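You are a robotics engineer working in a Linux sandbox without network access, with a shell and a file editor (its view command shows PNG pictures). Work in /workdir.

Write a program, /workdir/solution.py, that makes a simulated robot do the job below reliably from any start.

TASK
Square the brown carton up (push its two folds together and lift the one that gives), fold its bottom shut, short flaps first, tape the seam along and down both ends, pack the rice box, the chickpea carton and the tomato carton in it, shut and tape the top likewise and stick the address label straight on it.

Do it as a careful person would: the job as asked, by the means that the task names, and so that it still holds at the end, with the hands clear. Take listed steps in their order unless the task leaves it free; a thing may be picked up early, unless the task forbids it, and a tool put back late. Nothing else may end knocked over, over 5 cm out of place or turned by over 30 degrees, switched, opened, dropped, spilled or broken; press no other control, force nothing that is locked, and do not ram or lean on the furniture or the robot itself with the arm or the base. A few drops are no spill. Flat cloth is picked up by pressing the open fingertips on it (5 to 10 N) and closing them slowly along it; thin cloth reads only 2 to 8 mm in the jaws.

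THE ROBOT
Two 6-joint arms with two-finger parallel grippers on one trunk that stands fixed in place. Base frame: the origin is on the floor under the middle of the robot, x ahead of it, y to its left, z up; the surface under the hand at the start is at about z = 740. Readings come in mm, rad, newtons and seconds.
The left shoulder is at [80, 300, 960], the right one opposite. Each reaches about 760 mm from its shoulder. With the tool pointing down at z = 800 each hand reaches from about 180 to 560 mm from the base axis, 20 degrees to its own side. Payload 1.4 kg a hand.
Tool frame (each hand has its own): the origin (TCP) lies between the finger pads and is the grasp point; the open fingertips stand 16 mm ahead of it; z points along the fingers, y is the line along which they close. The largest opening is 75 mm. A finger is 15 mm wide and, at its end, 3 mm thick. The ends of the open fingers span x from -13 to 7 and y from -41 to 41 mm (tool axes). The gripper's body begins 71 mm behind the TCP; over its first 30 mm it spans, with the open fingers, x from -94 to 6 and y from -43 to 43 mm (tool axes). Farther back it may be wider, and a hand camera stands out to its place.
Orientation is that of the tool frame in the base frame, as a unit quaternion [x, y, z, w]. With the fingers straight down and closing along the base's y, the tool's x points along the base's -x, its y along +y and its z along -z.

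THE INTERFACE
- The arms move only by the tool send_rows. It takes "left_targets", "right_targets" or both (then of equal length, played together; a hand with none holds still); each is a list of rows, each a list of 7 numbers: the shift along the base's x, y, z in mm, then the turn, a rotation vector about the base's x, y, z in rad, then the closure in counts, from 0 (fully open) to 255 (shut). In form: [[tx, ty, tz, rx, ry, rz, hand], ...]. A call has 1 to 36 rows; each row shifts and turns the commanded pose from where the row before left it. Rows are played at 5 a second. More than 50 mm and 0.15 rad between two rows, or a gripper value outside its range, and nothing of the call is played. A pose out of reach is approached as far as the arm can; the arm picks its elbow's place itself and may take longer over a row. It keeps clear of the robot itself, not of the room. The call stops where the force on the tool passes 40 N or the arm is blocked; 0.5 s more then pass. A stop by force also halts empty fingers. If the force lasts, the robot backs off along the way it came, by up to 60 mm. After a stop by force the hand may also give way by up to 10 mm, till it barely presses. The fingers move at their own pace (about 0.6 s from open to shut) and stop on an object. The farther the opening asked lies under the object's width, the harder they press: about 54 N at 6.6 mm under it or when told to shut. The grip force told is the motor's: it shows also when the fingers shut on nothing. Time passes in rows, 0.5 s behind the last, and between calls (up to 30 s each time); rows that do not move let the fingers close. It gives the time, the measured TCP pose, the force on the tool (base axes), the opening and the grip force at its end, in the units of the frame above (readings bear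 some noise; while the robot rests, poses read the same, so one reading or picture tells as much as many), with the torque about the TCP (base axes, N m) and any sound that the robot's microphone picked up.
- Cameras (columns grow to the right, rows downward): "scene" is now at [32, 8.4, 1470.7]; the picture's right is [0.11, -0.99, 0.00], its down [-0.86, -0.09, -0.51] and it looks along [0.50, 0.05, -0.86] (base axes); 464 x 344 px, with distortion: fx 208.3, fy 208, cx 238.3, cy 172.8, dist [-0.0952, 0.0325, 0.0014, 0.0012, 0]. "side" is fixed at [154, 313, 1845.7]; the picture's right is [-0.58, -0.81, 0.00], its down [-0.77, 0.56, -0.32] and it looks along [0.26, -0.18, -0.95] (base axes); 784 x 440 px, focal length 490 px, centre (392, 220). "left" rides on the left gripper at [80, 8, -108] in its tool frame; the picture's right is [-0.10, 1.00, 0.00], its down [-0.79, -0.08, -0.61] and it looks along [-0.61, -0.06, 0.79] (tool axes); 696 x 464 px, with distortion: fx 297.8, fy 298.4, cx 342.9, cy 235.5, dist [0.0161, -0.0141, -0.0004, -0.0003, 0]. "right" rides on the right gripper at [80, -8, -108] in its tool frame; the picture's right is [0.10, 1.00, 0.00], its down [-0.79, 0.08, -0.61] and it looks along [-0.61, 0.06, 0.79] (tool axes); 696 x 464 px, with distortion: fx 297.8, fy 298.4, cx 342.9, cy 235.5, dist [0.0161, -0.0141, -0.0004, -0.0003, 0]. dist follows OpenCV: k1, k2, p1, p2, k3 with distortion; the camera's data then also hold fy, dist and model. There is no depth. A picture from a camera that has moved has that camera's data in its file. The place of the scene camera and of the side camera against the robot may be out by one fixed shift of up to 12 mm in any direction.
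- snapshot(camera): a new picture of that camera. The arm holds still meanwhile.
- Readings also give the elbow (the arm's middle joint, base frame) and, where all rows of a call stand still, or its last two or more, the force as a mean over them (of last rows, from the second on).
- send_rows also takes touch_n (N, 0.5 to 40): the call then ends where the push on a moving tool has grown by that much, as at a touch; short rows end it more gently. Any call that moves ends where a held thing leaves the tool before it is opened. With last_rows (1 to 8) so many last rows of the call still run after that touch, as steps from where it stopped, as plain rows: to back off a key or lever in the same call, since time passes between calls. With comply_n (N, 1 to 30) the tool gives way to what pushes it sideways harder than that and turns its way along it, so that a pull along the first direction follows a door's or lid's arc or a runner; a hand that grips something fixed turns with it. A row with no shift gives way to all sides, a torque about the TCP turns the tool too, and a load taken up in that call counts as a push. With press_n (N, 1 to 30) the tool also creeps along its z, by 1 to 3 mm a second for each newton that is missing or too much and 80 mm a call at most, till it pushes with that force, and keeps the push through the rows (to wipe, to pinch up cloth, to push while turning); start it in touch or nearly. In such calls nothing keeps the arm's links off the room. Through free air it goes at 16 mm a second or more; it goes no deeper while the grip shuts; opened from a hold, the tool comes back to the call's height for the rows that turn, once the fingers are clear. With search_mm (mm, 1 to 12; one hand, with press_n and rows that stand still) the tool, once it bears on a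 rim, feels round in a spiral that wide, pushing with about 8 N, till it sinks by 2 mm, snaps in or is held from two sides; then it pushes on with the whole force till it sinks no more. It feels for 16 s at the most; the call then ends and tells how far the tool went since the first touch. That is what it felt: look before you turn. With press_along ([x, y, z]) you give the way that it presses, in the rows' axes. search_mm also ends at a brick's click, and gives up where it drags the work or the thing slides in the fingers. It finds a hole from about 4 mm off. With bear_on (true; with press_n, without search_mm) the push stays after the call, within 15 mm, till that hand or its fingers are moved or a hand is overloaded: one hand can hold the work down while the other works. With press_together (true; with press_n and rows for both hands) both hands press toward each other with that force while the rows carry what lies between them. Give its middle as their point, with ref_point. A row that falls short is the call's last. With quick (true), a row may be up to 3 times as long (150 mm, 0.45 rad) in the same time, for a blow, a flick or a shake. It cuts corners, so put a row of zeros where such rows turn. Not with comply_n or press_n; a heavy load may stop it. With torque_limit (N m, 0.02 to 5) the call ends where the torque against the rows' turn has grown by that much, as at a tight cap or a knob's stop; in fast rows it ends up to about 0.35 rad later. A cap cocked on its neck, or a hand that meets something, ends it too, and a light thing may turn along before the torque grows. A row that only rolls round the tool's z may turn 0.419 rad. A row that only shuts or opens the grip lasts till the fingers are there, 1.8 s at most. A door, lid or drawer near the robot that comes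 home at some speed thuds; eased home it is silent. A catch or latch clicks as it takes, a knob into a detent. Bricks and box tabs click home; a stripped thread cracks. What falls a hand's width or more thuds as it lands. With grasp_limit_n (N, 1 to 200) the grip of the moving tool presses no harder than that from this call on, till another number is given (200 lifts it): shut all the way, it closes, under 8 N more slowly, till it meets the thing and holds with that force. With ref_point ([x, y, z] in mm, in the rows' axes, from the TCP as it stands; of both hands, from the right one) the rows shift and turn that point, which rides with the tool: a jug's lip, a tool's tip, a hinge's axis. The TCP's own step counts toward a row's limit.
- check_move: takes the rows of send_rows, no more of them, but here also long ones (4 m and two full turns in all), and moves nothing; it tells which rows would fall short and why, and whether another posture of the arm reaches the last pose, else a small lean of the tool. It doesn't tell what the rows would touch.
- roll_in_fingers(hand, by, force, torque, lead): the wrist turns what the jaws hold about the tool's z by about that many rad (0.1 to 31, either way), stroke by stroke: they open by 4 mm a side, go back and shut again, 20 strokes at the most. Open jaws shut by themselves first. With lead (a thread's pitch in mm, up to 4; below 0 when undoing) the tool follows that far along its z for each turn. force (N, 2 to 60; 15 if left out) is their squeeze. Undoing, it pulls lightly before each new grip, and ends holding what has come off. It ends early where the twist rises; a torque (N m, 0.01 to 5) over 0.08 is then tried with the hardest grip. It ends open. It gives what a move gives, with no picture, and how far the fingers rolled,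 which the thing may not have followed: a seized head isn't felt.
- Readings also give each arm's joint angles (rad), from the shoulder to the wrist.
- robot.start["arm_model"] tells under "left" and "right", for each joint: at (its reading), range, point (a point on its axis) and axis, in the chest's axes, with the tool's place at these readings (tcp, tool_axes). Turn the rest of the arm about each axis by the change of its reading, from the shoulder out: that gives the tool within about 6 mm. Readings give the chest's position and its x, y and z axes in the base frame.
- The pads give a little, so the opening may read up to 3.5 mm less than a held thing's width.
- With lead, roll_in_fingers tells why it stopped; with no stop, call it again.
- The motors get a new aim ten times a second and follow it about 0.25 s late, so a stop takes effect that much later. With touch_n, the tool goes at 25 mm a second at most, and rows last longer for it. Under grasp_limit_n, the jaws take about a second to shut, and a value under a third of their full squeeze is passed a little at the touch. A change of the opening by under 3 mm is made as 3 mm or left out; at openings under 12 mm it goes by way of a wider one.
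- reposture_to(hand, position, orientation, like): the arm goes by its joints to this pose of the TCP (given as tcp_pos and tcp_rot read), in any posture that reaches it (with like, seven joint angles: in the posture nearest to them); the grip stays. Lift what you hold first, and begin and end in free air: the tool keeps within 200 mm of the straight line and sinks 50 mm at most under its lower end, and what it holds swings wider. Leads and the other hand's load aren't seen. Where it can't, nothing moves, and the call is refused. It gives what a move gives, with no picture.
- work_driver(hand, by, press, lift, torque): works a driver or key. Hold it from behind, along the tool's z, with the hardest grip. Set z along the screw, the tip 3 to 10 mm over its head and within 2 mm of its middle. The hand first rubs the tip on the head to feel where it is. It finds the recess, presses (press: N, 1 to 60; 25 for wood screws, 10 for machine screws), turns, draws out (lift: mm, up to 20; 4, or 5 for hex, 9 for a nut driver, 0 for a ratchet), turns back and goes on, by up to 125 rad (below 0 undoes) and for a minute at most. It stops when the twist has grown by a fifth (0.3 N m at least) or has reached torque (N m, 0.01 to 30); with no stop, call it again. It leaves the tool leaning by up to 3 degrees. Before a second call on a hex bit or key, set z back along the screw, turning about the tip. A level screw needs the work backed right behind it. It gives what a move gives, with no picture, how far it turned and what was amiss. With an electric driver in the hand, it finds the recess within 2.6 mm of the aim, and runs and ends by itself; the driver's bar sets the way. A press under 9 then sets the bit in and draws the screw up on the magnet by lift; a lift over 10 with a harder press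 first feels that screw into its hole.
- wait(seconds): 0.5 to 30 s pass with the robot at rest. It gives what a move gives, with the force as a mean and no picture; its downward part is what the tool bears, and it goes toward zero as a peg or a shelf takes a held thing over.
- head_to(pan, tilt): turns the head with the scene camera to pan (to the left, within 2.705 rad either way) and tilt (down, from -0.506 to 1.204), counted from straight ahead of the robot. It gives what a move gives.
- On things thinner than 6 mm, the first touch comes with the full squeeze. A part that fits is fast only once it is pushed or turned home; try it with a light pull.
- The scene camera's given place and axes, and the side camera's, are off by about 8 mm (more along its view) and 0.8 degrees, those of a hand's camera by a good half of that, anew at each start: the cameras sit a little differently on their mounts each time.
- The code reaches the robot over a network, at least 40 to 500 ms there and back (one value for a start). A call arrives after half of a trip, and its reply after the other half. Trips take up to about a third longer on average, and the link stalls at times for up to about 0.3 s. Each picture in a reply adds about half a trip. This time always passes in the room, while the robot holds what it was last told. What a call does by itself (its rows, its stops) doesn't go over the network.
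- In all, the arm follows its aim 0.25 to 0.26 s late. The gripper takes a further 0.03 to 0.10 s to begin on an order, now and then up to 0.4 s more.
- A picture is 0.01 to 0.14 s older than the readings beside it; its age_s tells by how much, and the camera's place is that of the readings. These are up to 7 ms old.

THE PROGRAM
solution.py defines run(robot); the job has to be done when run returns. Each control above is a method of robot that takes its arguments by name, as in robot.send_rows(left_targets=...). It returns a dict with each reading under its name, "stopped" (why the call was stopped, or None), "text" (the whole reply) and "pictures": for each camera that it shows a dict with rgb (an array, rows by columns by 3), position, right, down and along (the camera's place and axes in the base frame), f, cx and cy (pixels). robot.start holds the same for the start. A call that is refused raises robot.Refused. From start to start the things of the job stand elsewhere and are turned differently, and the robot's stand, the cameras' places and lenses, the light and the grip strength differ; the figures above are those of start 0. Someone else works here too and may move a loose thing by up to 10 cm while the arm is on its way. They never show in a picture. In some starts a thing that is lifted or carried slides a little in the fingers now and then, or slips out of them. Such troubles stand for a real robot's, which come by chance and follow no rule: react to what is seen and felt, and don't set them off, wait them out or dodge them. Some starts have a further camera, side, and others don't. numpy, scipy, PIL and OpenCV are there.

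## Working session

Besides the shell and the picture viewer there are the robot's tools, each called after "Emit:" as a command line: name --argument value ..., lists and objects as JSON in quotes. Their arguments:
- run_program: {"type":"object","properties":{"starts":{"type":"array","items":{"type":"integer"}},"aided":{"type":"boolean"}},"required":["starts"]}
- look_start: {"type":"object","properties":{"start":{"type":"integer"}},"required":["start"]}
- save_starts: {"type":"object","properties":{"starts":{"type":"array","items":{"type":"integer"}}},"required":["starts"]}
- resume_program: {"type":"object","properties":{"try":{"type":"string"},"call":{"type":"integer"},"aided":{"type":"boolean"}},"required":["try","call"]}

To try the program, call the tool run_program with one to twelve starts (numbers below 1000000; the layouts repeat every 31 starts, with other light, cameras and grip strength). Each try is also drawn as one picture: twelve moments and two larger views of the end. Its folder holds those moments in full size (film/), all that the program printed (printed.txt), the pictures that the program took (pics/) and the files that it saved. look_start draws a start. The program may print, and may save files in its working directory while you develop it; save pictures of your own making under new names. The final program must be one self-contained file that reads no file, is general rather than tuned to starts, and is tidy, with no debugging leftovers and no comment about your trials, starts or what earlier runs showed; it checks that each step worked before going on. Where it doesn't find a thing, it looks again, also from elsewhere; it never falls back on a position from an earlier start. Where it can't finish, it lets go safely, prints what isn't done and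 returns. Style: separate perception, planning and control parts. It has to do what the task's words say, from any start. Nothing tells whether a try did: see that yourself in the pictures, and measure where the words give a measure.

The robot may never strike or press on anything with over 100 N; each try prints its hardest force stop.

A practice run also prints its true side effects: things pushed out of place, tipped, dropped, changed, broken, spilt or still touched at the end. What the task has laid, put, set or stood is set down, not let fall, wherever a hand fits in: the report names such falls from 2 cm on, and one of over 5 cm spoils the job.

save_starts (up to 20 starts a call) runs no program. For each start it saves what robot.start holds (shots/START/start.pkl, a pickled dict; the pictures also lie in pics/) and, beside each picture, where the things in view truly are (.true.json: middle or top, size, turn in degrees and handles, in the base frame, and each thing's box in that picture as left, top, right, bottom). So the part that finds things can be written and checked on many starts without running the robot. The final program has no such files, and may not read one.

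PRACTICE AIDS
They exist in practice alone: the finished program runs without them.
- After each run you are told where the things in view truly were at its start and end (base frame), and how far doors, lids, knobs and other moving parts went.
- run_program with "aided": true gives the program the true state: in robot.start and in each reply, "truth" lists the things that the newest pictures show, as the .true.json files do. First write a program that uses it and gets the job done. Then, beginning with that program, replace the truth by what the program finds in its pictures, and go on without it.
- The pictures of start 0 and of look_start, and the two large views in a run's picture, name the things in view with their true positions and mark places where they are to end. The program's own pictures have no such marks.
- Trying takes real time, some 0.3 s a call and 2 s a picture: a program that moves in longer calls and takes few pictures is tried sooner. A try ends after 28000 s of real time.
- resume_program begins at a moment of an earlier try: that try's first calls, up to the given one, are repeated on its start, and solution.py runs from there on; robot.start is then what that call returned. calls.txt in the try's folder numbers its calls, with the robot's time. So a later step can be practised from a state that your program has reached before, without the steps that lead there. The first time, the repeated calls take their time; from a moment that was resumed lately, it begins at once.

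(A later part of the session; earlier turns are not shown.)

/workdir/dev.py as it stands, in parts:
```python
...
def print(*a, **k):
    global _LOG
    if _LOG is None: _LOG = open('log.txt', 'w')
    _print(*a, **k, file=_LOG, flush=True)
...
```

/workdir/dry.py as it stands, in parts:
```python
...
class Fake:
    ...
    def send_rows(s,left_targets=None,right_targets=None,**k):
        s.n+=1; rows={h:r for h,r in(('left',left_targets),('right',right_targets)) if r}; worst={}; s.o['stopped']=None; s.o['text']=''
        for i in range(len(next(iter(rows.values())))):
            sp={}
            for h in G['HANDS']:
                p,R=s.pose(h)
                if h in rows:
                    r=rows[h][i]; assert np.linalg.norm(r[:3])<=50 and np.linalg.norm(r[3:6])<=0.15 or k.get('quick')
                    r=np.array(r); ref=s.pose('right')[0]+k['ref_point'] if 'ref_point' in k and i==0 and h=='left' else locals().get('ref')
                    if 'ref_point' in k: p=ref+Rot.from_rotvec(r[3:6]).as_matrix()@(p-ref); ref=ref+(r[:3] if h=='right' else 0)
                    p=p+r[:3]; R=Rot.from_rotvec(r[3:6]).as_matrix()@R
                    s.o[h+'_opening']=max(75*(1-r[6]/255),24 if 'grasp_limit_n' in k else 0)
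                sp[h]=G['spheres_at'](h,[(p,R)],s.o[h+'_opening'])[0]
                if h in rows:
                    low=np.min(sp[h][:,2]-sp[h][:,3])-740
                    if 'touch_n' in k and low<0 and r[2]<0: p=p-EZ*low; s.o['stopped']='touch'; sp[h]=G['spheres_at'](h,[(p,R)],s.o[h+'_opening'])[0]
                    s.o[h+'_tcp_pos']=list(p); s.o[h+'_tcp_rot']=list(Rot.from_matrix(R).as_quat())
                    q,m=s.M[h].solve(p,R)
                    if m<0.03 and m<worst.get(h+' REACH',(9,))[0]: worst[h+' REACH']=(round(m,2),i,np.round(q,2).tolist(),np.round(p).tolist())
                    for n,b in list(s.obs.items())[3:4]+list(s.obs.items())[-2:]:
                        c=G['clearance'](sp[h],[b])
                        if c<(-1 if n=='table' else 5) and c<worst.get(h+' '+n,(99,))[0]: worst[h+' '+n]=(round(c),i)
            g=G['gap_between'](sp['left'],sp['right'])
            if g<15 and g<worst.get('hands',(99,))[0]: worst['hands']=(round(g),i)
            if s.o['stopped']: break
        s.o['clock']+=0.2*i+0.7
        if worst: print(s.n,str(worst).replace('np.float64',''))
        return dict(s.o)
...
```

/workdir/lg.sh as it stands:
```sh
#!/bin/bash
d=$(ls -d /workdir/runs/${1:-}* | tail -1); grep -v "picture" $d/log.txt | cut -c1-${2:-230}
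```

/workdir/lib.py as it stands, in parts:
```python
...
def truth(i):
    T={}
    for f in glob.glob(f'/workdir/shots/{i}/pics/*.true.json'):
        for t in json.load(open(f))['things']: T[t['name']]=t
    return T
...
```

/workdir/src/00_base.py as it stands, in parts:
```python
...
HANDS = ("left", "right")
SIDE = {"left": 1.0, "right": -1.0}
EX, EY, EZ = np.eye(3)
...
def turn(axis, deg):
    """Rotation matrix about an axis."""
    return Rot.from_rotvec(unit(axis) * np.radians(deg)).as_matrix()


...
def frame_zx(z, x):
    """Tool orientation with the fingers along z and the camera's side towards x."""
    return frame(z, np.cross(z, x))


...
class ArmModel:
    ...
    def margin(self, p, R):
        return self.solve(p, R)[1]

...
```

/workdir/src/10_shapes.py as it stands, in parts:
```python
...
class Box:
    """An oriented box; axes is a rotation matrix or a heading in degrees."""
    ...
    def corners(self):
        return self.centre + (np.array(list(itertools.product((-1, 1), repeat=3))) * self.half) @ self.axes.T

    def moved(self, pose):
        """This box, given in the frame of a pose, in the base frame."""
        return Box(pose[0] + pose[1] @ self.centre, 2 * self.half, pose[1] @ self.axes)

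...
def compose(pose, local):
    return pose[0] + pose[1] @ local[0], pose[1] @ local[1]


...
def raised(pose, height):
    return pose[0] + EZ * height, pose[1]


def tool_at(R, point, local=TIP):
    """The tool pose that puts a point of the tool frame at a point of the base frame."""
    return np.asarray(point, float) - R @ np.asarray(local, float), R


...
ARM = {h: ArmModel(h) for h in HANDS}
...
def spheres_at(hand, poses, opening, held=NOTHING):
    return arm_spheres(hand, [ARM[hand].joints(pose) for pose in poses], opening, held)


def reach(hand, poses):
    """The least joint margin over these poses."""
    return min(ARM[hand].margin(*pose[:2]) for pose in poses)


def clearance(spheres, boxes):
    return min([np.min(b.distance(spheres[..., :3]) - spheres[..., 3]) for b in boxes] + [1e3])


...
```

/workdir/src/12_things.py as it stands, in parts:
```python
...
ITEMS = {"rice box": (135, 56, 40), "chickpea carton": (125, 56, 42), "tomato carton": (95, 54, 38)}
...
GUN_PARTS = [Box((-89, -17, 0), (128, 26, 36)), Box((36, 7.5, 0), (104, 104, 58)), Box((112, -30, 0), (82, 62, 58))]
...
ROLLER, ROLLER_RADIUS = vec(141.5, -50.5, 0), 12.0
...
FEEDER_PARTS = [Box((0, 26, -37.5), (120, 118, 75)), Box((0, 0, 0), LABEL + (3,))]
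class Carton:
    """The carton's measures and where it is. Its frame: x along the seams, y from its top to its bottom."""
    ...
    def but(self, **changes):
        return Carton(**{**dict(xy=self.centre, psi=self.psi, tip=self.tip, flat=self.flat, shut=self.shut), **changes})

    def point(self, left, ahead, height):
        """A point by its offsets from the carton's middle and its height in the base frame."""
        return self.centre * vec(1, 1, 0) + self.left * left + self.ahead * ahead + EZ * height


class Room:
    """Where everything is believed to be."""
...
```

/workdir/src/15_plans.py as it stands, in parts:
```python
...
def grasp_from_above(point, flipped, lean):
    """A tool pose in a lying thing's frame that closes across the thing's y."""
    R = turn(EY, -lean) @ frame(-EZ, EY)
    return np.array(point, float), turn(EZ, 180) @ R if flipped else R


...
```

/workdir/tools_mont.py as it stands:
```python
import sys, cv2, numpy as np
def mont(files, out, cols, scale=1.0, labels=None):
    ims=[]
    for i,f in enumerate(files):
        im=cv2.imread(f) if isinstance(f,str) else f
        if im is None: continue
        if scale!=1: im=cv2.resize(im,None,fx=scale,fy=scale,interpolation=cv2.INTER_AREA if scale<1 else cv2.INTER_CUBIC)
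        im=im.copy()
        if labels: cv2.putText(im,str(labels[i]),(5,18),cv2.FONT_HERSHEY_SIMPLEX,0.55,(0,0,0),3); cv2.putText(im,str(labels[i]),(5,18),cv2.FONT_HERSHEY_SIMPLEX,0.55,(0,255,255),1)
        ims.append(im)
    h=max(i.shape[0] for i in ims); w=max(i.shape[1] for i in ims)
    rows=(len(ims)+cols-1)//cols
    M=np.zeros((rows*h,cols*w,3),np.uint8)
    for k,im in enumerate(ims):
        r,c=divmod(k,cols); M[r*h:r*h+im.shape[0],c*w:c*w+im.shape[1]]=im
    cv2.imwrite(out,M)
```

Emit:
resume_program --try "027_start20" --call 60 --aided true

```text
start 20: the program ran to its end; ended at 175 s after 77 calls; force stops 0; side effects: kit carton right is still touched; kit carton left is still touched; picture: runs/030_start20/film.png
truly, at the start (base frame, mm): brown carton middle [498.0, -26.0, 742.0], turned -85.0 degrees; rice box middle [381.0, 338.0, 760.0], turned 3.0 degrees; brown carton inside top [454.0, -30.0, 828.0], turned -85.0 degrees; chickpea carton middle [424.0, 209.0, 761.0], turned 163.0 degrees; tomato carton middle [335.0, -531.0, 759.0], turned 114.0 degrees; address label middle [658.0, 221.0, 815.0], turned -88.0 degrees; brown carton back bottom flap middle [419.0, -203.0, 752.0], turned to 0.0 degrees (shut 90.0, open 0.0); brown carton front bottom flap middle [405.0, -34.0, 742.0], turned to 0.0 degrees (shut 90.0, open 0.0); brown carton left bottom flap middle [406.0, 2.0, 749.0], turned to 0.0 degrees (shut 90.0, open 0.0); brown carton back wall middle [512.0, -195.0, 752.0], turned to 178.0 degrees (shut 90.0, open 0.0); brown carton left wall middle [496.0, 9.0, 749.0], turned to 2.0 degrees (shut 90.0, open 0.0); brown carton left top flap middle [585.0, 16.0, 749.0], turned to 0.0 degrees (shut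 90.0, open 0.0); brown carton back top flap middle [606.0, -188.0, 752.0], turned to 0.0 degrees (shut 90.0, open 0.0); label feeder middle [684.0, 222.0, 777.0], turned -88.0 degrees; brown carton front top flap middle [592.0, -19.0, 742.0], turned to 0.0 degrees (shut 90.0, open 0.0); red tape gun middle [556.0, -405.0, 769.0], turned 7.0 degrees
truly, at the end (base frame, mm): brown carton middle [478.0, 17.0, 750.0], turned -85.0 degrees; rice box middle [381.0, 338.0, 760.0], turned 3.0 degrees; chickpea carton middle [538.0, 338.0, 761.0], turned 135.0 degrees; address label middle [658.0, 221.0, 815.0], turned -88.0 degrees; brown carton right wall middle [489.0, -116.0, 845.0], turned to 77.4 degrees (shut 90.0, open 0.0); brown carton left wall middle [469.0, 126.0, 828.0], turned to 77.4 degrees (shut 90.0, open 0.0); brown carton left top flap middle [559.0, 132.0, 828.0], turned to 1.2 degrees (shut 90.0, open 0.0); brown carton right top flap middle [579.0, -109.0, 845.0], turned to -0.0 degrees (shut 90.0, open 0.0); brown carton right bottom flap middle [399.0, -124.0, 845.0], turned to 0.2 degrees (shut 90.0, open 0.0); brown carton left bottom flap middle [379.0, 119.0, 828.0], turned to 0.0 degrees (shut 90.0, open 0.0); brown carton back wall middle [480.0, -7.0, 922.0], turned to 102.6 degrees (shut 90.0, open 0.0); brown carton back top flap middle [574.0, 0.0, 922.0], turned to 0.0 degrees (shut 90.0, open 0.0); brown carton back bottom flap middle [386.0, -15.0, 922.0], turned to 0.2 degrees (shut 90.0, open 0.0); brown carton front bottom flap middle [384.0, 9.0, 751.0], turned to 1.2 degrees (shut 90.0, open 0.0); label feeder middle [684.0, 222.0, 777.0], turned -88.0 degrees; leaflet middle [850.0, -139.0, 873.0], turned -91.0 degrees
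truly, parts that move: brown carton back bottom flap turns from 90 (shut) to 0 (open) degrees: 0 at the start, 0 to 0.2 on the way, 0.2 at the end; brown carton front bottom flap turns from 90 (shut) to 0 (open) degrees: 0 at the start, 0 to 1.2 on the way, 1.2 at the end; brown carton left bottom flap turns from 90 (shut) to 0 (open) degrees: 0 at the start, 0 to 0 on the way, 0 at the end; brown carton back wall turns from 90 (shut) to 0 (open) degrees: 178 at the start, 90.7 to 178 on the way, 102.6 at the end; brown carton left wall turns from 90 (shut) to 0 (open) degrees: 2 at the start, 2 to 89.3 on the way, 77.4 at the end; brown carton left top flap turns from 90 (shut) to 0 (open) degrees: 0 at the start, 0 to 1.3 on the way, 1.2 at the end; brown carton back top flap turns from 90 (shut) to 0 (open) degrees: 0 at the start, 0 to 0 on the way, 0 at the end; brown carton front top flap turns from 90 (shut) to 0 (open) degrees: 0 at the start, 0 to 1.4 on the way, 0.9 at the end
```

```bash
cd /workdir && ./lg.sh "" 200 | grep -v '^ *[0-9]* t[0-9]' 
```

```text
    tips [487.2 142.7 826.4] [ 507.8 -195.4  826.7] L [495.  68. 825.] R [ 507. -175.  824.] [71.4] 0 [[-1.22, 0.47, -1.59], [-1.06, 2.89, 1.4]]
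TRIAL 150 25 75 12
   0 tips [483.7 117.9 842. ] [ 483.9 -119.9  839.8] L [487. 119. 825.] R [ 522. -120.  856.] [64.5] 8 [[-0.05, 0.39, -1.53], [-0.04, 2.74, 1.51]]
   10 tips [484.1 118.6 868.8] [ 485.1 -119.7  866.3] L [484. 129. 825.] R [ 505. -112.  850.] [64.4] 6 [[0.26, 0.39, -1.53], [0.28, 2.74, 1.5]]
   SLID
    tips [484.2 163.7 869.6] [ 484.  -165.3  866.7] L [483. 139. 823.] R [ 510. -103.  822.] [67.6] 0 [[0.59, 0.37, -1.25], [0.61, 2.75, 1.22]]
TRIAL 110 25 0 12
   0 tips [487.9 123.8 834.4] [ 484.5 -121.4  836.3] L [489. 122. 830.] R [ 488. -122.  828.] [82.5] 1 [[-1.07, 0.41, -1.54], [-1.1, 2.75, 1.56]]
   10 tips [486.9 122.9 860.4] [ 485.2 -121.9  862.7] L [488. 121. 858.] R [ 487. -122.  855.] [86.6] 10 [[-0.74, 0.42, -1.53], [-0.76, 2.75, 1.55]]
   20 tips [486.7 123.1 876. ] [ 485.6 -122.   878. ] L [487. 121. 875.] R [ 487. -122.  872.] [86.8] 19 [[-0.45, 0.41, -1.53], [-0.44, 2.74, 1.53]]
   30 tips [484.7 119.7 892.1] [ 483.7 -118.6  891.2] L [454. 139. 825.] R [ 445. -103.  850.] [65.6] 6 [[-0.16, 0.4, -1.53], [-0.17, 2.74, 1.53]]
   SLID
    tips [484.8 165.3 891. ] [ 483.5 -164.2  890.9] L [449. 150. 823.] R [445. -94. 822.] [67.8] 0 [[0.16, 0.35, -1.27], [0.18, 2.81, 1.25]]
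TRIAL 110 10 75 12
   0 tips [487.2 121.7 834.2] [ 492.  -121.4  835.7] L [490. 120. 830.] R [ 493. -123.  833.] [88.6] 1 [[-0.87, 0.16, -1.49], [-0.9, 2.97, 1.5]]
   10 tips [486.7 121.6 860.1] [ 490.9 -121.5  861.2] L [489. 120. 856.] R [ 492. -123.  859.] [88.8] 11 [[-0.6, 0.16, -1.48], [-0.58, 2.97, 1.46]]
   20 tips [487.9 121.5 874.4] [ 490.8 -121.5  875.8] L [490. 120. 872.] R [ 492. -123.  877.] [88.6] 21 [[-0.29, 0.17, -1.44], [-0.29, 2.97, 1.44]]
   30 tips [486.9 121.4 886.6] [ 490.4 -121.8  887.5] L [489. 120. 885.] R [ 492. -123.  890.] [88.2] 31 [[-0.04, 0.17, -1.43], [-0.05, 2.97, 1.44]]
   45 tips [486.5 121.3 900.3] [ 490.4 -122.1  901.8] L [489. 120. 901.] R [ 494. -124.  908.] [87.7] 46 [[0.35, 0.18, -1.41], [0.34, 2.96, 1.42]]
   60 tips [486.3 121.5 901.2] [ 489.7 -122.2  901.5] L [490. 120. 903.] R [ 496. -124.  909.] [87.8] 60 [[0.67, 0.18, -1.41], [0.67, 2.95, 1.41]]
   45 tips [486.9 121.4 899.6] [ 490.2 -122.3  900.2] L [490. 120. 899.] R [ 494. -124.  905.] [87.9] 45 [[0.38, 0.18, -1.39], [0.37, 2.95, 1.41]]
   30 tips [488.2 121.  888.2] [ 490.7 -122.3  888. ] L [491. 120. 886.] R [ 494. -124.  889.] [88.5] 29 [[0.01, 0.17, -1.41], [-0.01, 2.96, 1.43]]
   20 tips [488.2 120.8 875.9] [ 491.  -122.   877.9] L [492. 120. 872.] R [ 494. -124.  877.] [88.4] 18 [[-0.33, 0.17, -1.46], [-0.29, 2.97, 1.44]]
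   10 tips [488.4 120.8 861. ] [ 491.5 -122.   862.1] L [492. 120. 857.] R [ 494. -124.  860.] [88.4] 8 [[-0.57, 0.17, -1.46], [-0.6, 2.97, 1.49]]
   0 tips [486.3 121.3 832.2] [ 489.4 -122.   831.9] L [492. 119. 829.] R [ 493. -124.  829.] [89.3] 0 [[-0.93, 0.14, -1.53], [-0.91, 2.99, 1.51]]
    tips [483.1 165.4 833.6] [ 490.1 -166.7  831.6] L [491.  94. 825.] R [ 493. -150.  824.] [72.0] 0 [[0.01, 0.05, -0.8], [-0.21, 3.07, 0.97]]
TRIAL 110 40 75 12
   0 tips [487.5 123.4 835. ] [ 486.9 -123.3  834.8] L [490. 121. 833.] R [ 526. -120.  833.] [85.7] 1 [[-1.2, 0.71, -1.56], [-1.21, 2.44, 1.56]]
   10 tips [478.4 116.3 867.5] [ 480.2 -116.7  867.2] L [500. 118. 828.] R [ 526. -115.  898.] [67.6] 17 [[-0.84, 0.66, -1.57], [-0.84, 2.48, 1.58]]
   SLID
    tips [478.4 161.8 867.6] [ 480.7 -161.9  866.9] L [500. 118. 825.] R [ 528. -124.  824.] [71.4] 0 [[-0.71, 0.56, -1.46], [-0.71, 2.58, 1.47]]
TRIAL 110 25 75 7
   0 tips [487.  122.7 834.4] [ 488.3 -124.1  835.4] L [488. 119. 834.] R [ 492. -124.  833.] [89.0] 0 [[-1.08, 0.41, -1.55], [-1.06, 2.74, 1.53]]
   10 tips [487.2 122.9 861.9] [ 487.6 -124.1  863.3] L [492. 120. 861.] R [ 495. -124.  859.] [88.8] 15 [[-0.75, 0.41, -1.53], [-0.76, 2.74, 1.54]]
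   20 tips [487.6 123.1 877.4] [ 487.1 -124.   879.1] L [492. 120. 877.] R [ 493. -124.  876.] [88.7] 25 [[-0.43, 0.41, -1.51], [-0.46, 2.74, 1.53]]
   30 tips [486.3 122.1 891.6] [ 487.8 -123.3  891.1] L [469. 126. 828.] R [ 489. -116.  845.] [77.4] 4 [[-0.12, 0.4, -1.51], [-0.16, 2.73, 1.53]]
   SLID
```

```bash
cd /workdir
cat > t8.py <<'E'
from lib import *
S=0.2; W,Hh=int(1400*S),int(800*S)
tiles=[]
for i in range(31):
    T=truth(i); im=np.full((Hh,W,3),255,np.uint8)
    P=lambda p:(int((700-p[1])*S),int((950-p[0])*S))
    def rect(b,c,th=1):
        q=b.corners()[[0,2,6,4]]; cv2.polylines(im,[np.array([P(x) for x in q])],True,c,th)
    rect(Carton((485,0),90,flat=True).box,(200,200,200),1)
    if 'brown carton' in T: rect(Carton(T['brown carton']['centre'],T['brown carton']['yaw']+180,flat=True).box,(0,90,160))
    for n,c in zip(ITEMS,((0,140,255),(0,200,200),(0,0,200))):
        if n in T: rect(Box(T[n]['centre'],T[n]['size'],T[n]['yaw']),c,2)
    if 'red tape gun' in T:
        for b in GUN_PARTS: rect(b.moved((np.array(T['red tape gun']['centre']),turn(EZ,T['red tape gun']['yaw']))),(200,0,200))
    if 'address label' in T:
        for b in FEEDER_PARTS: rect(b.moved((np.array(T['address label']['centre']),turn(EZ,T['address label']['yaw']))),(0,0,0))
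    if 'leaflet' in T: rect(Box(T['leaflet']['centre'],T['leaflet']['size'],T['leaflet']['yaw']),(0,150,0)); print(i,T['leaflet'])
    cv2.putText(im,str(i),(3,15),0,0.5,(0,0,0)); cv2.rectangle(im,(0,0),(W-1,Hh-1),(0,0,0))
    tiles.append(im)
tiles+=[tiles[0]*0]*4
cv2.imwrite('v/a.png',np.vstack([np.hstack(tiles[k*5:k*5+5]) for k in range(7)]))
E
python3 t8.py | cut -c1-200 | head -8
```

```text
(no output)
```

View /workdir/v/a.png

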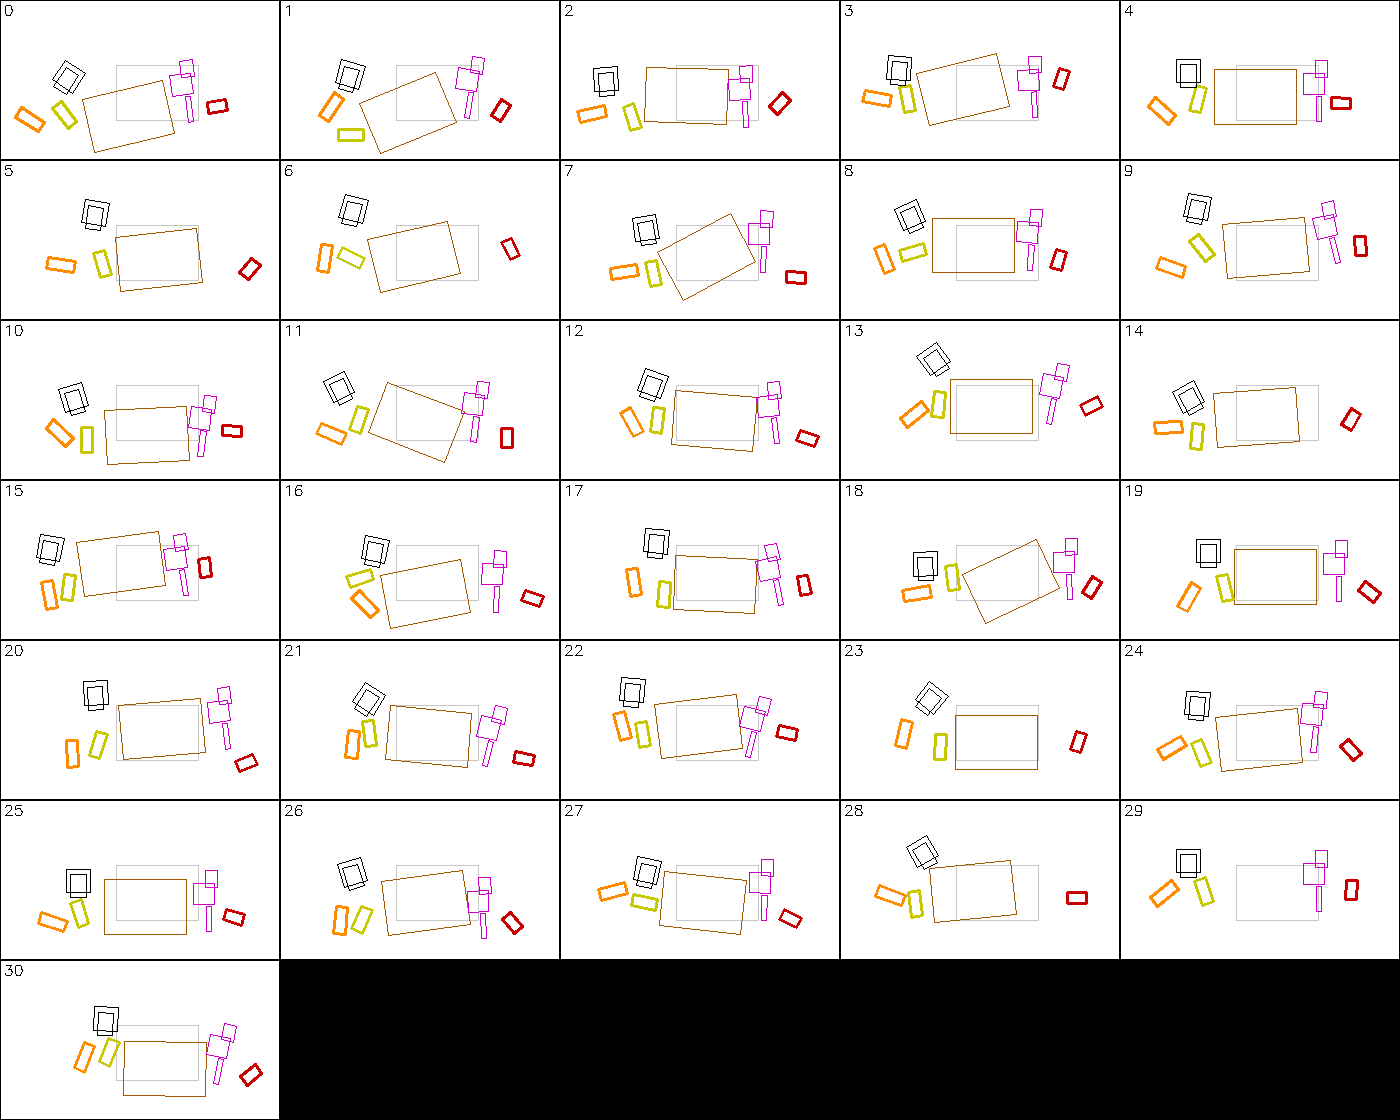

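```bash
cd /workdir && cat > t9.py <<'E'
from lib import *
def gun_pose(c,along,height,beta):
    u=-EZ*np.cos(np.radians(beta))-c.left*np.sin(np.radians(beta)); w=-c.ahead
    R=np.column_stack([u,np.cross(w,u),w])
    return c.point(along,0,height)-R@ROLLER,R
def gun_margin(c,g,top,b0,b3):
    P=[(-165,-50,b0),(-135,-55,b0),(-135,12,b0),(0,12,5),(60,12,25),(135,12,b3-10),(135,-55,b3),(160,-55,b3-25)]
    return [ARM['right'].margin(*compose(gun_pose(c,a,top+h,b),g)) for a,h,b in P]
def clamp(hand,pitch,splay,s):
    back=turn(EX,pitch)@EZ
    return frame_zx(-SIDE[hand]*EX*np.cos(np.radians(splay))+back*np.sin(np.radians(splay)),-back*s)
for x0 in (430,500):
  for y0,psi in ((0,90),(-30,90),(-60,90),(-30,95),(0,100),(-30,100),(-60,100),(-80,105)):
    c=Carton((x0,y0),psi)
    res=[]
    for lean in (0,15,25,32):
        g=grasp_from_above((-45,-17,-5),True,lean)
        res.append(round(min(min(gun_margin(c,g,top,0,65)) for top in (933,850)),2))
    out=[]
    for splay in (10,18):
      for h in HANDS:
        def m(p):
            return min(ARM[h].margin(*compose(raised(c.but(tip=t).pose,12),tool_at(clamp(h,p,splay,1),EX*SIDE[h]*o+EZ*30))) for t in (0,20,45,70,90) for o in (124,160))
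        b=max(range(60,170,5),key=m); out.append((b,round(m(b),2)))
    print(x0,y0,psi,'gun',res,'clamp',out)
E
python3 t9.py | sed 's/np.float64//g'
```

```text
430 0 90 gun [(-0.58), (-0.37), (-0.8), (-1.03)] clamp [(110, (0.04)), (110, (0.04)), (110, (0.16)), (110, (0.16))]
430 -30 90 gun [(-0.3), (-0.39), (-0.83), (-1.06)] clamp [(125, (0.1)), (100, (-0.07)), (115, (0.24)), (100, (0.08))]
430 -60 90 gun [(-0.02), (-0.4), (-0.85), (-1.08)] clamp [(85, (-0.09)), (110, (-0.29)), (100, (0.1)), (95, (-0.0))]
430 -30 95 gun [(-0.06), (-0.34), (-0.76), (-0.98)] clamp [(85, (-0.17)), (105, (-0.37)), (120, (0.05)), (90, (-0.0))]
430 0 100 gun [(-0.11), (-0.28), (-0.67), (-0.88)] clamp [(90, (-0.19)), (105, (-0.53)), (120, (0.03)), (90, (-0.1))]
430 -30 100 gun [(0.18), (-0.3), (-0.7), (-0.91)] clamp [(80, (-0.33)), (110, (-0.7)), (100, (-0.21)), (95, (-0.33))]
430 -60 100 gun [(0.32), (-0.31), (-0.72), (-0.94)] clamp [(70, (-0.37)), (105, (-0.89)), (90, (-0.32)), (100, (-0.55))]
430 -80 105 gun [(0.37), (-0.29), (-0.68), (-0.89)] clamp [(65, (-0.46)), (120, (-0.98)), (85, (-0.49)), (110, (-0.82))]
500 0 90 gun [(-0.83), (-0.48), (-0.54), (-0.75)] clamp [(90, (0.04)), (90, (0.04)), (95, (0.17)), (95, (0.17))]
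500 -30 90 gun [(-0.56), (-0.21), (-0.56), (-0.76)] clamp [(105, (0.1)), (90, (-0.29)), (100, (0.24)), (90, (0.06))]
500 -60 90 gun [(-0.29), (-0.22), (-0.58), (-0.78)] clamp [(75, (0.01)), (100, (-0.71)), (90, (0.16)), (90, (-0.18))]
500 -30 95 gun [(-0.31), (-0.17), (-0.51), (-0.71)] clamp [(75, (-0.07)), (105, (-0.73)), (95, (0.09)), (85, (-0.36))]
500 0 100 gun [(-0.32), (-0.12), (-0.44), (-0.63)] clamp [(80, (-0.14)), (105, (-0.77)), (95, (0.03)), (85, (-0.38))]
500 -30 100 gun [(-0.04), (-0.13), (-0.46), (-0.65)] clamp [(70, (-0.21)), (110, (-0.86)), (85, (-0.11)), (95, (-0.57))]
500 -60 100 gun [(0.24), (-0.15), (-0.48), (-0.67)] clamp [(60, (-0.21)), (115, (-0.9)), (80, (-0.2)), (100, (-0.67))]
500 -80 105 gun [(0.45), (-0.12), (-0.45), (-0.63)] clamp [(60, (-0.3)), (130, (-1.04)), (70, (-0.33)), (100, (-1.0))]
```

```bash
cd /workdir && cat > t10.py <<'E'
from lib import *
def clamp(hand,pitch,splay,roll):
    back=turn(EX,pitch)@EZ
    return frame_zx(-SIDE[hand]*EX*np.cos(np.radians(splay))+back*np.sin(np.radians(splay)),back)@turn(EZ,roll)
for x0 in (430,500):
  for y0,psi in ((0,90),(-40,90),(-30,100),(-60,100),(-80,105),(-50,110)):
    c=Carton((x0,y0),psi)
    out=[]
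    for splay in (22,32,42):
      for h in HANDS:
        def m(pr):
            P=[compose(raised(c.but(tip=t).pose,12*(0<t<90)),tool_at(clamp(h,pr[0],splay,pr[1]),EX*SIDE[h]*o)) for t in (0,20,45,70,90) for o in (124,155)]
            return min(reach(h,P),(clearance(spheres_at(h,P,0),Room.FIXED[:1]))/50)
        b=max(itertools.product(range(60,170,10),(0,45,-45,90,-90)),key=m); out.append((*b,round(m(b),2)))
    print(x0,y0,psi,out)
E
python3 t10.py | sed 's/np.float64//g'
```

```text
430 0 90 [(110, -45, (0.15)), (110, 45, (0.15)), (110, -90, (0.19)), (110, 90, (0.19)), (110, -90, (0.15)), (110, 90, (0.15))]
430 -40 90 [(120, -90, (0.22)), (110, 0, (0.0)), (110, -90, (0.19)), (110, 90, (0.03)), (110, -90, (0.18)), (110, 90, (0.04))]
430 -30 100 [(130, -45, (0.26)), (100, 45, (-0.33)), (130, -90, (0.37)), (100, 0, (-0.09)), (120, -90, (0.29)), (100, 45, (-0.06))]
430 -60 100 [(130, -45, (0.26)), (100, -90, (-0.44)), (130, -90, (0.39)), (100, 0, (-0.19)), (120, -90, (0.31)), (100, 45, (-0.14))]
430 -80 105 [(140, -45, (0.23)), (110, -90, (-0.53)), (130, -90, (0.36)), (100, -90, (-0.47)), (140, -90, (0.4)), (100, 0, (-0.26))]
430 -50 110 [(140, -45, (0.23)), (100, 90, (-0.7)), (140, -90, (0.31)), (100, -90, (-0.47)), (140, -90, (0.33)), (90, 0, (-0.38))]
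500 0 90 [(100, -45, (0.11)), (100, 45, (0.11)), (100, -45, (0.04)), (100, 45, (0.04)), (100, -90, (0.04)), (100, 90, (0.04))]
500 -40 90 [(110, 0, (0.17)), (100, 0, (-0.01)), (110, 0, (0.09)), (100, 45, (-0.06)), (100, -90, (0.04)), (100, 45, (-0.05))]
500 -30 100 [(120, -90, (0.3)), (90, 45, (-0.46)), (120, -90, (0.33)), (90, 0, (-0.19)), (110, -90, (0.21)), (90, 0, (-0.28))]
500 -60 100 [(120, -90, (0.3)), (100, -90, (-0.49)), (120, -90, (0.44)), (90, 0, (-0.31)), (120, 0, (0.24)), (90, 0, (-0.28))]
500 -80 105 [(130, -45, (0.28)), (110, -90, (-0.84)), (130, -45, (0.38)), (90, 0, (-0.53)), (120, -90, (0.44)), (90, 0, (-0.4))]
500 -50 110 [(130, -90, (0.29)), (110, -90, (-0.84)), (130, -45, (0.39)), (90, 0, (-0.59)), (130, -90, (0.49)), (90, 0, (-0.41))]
```

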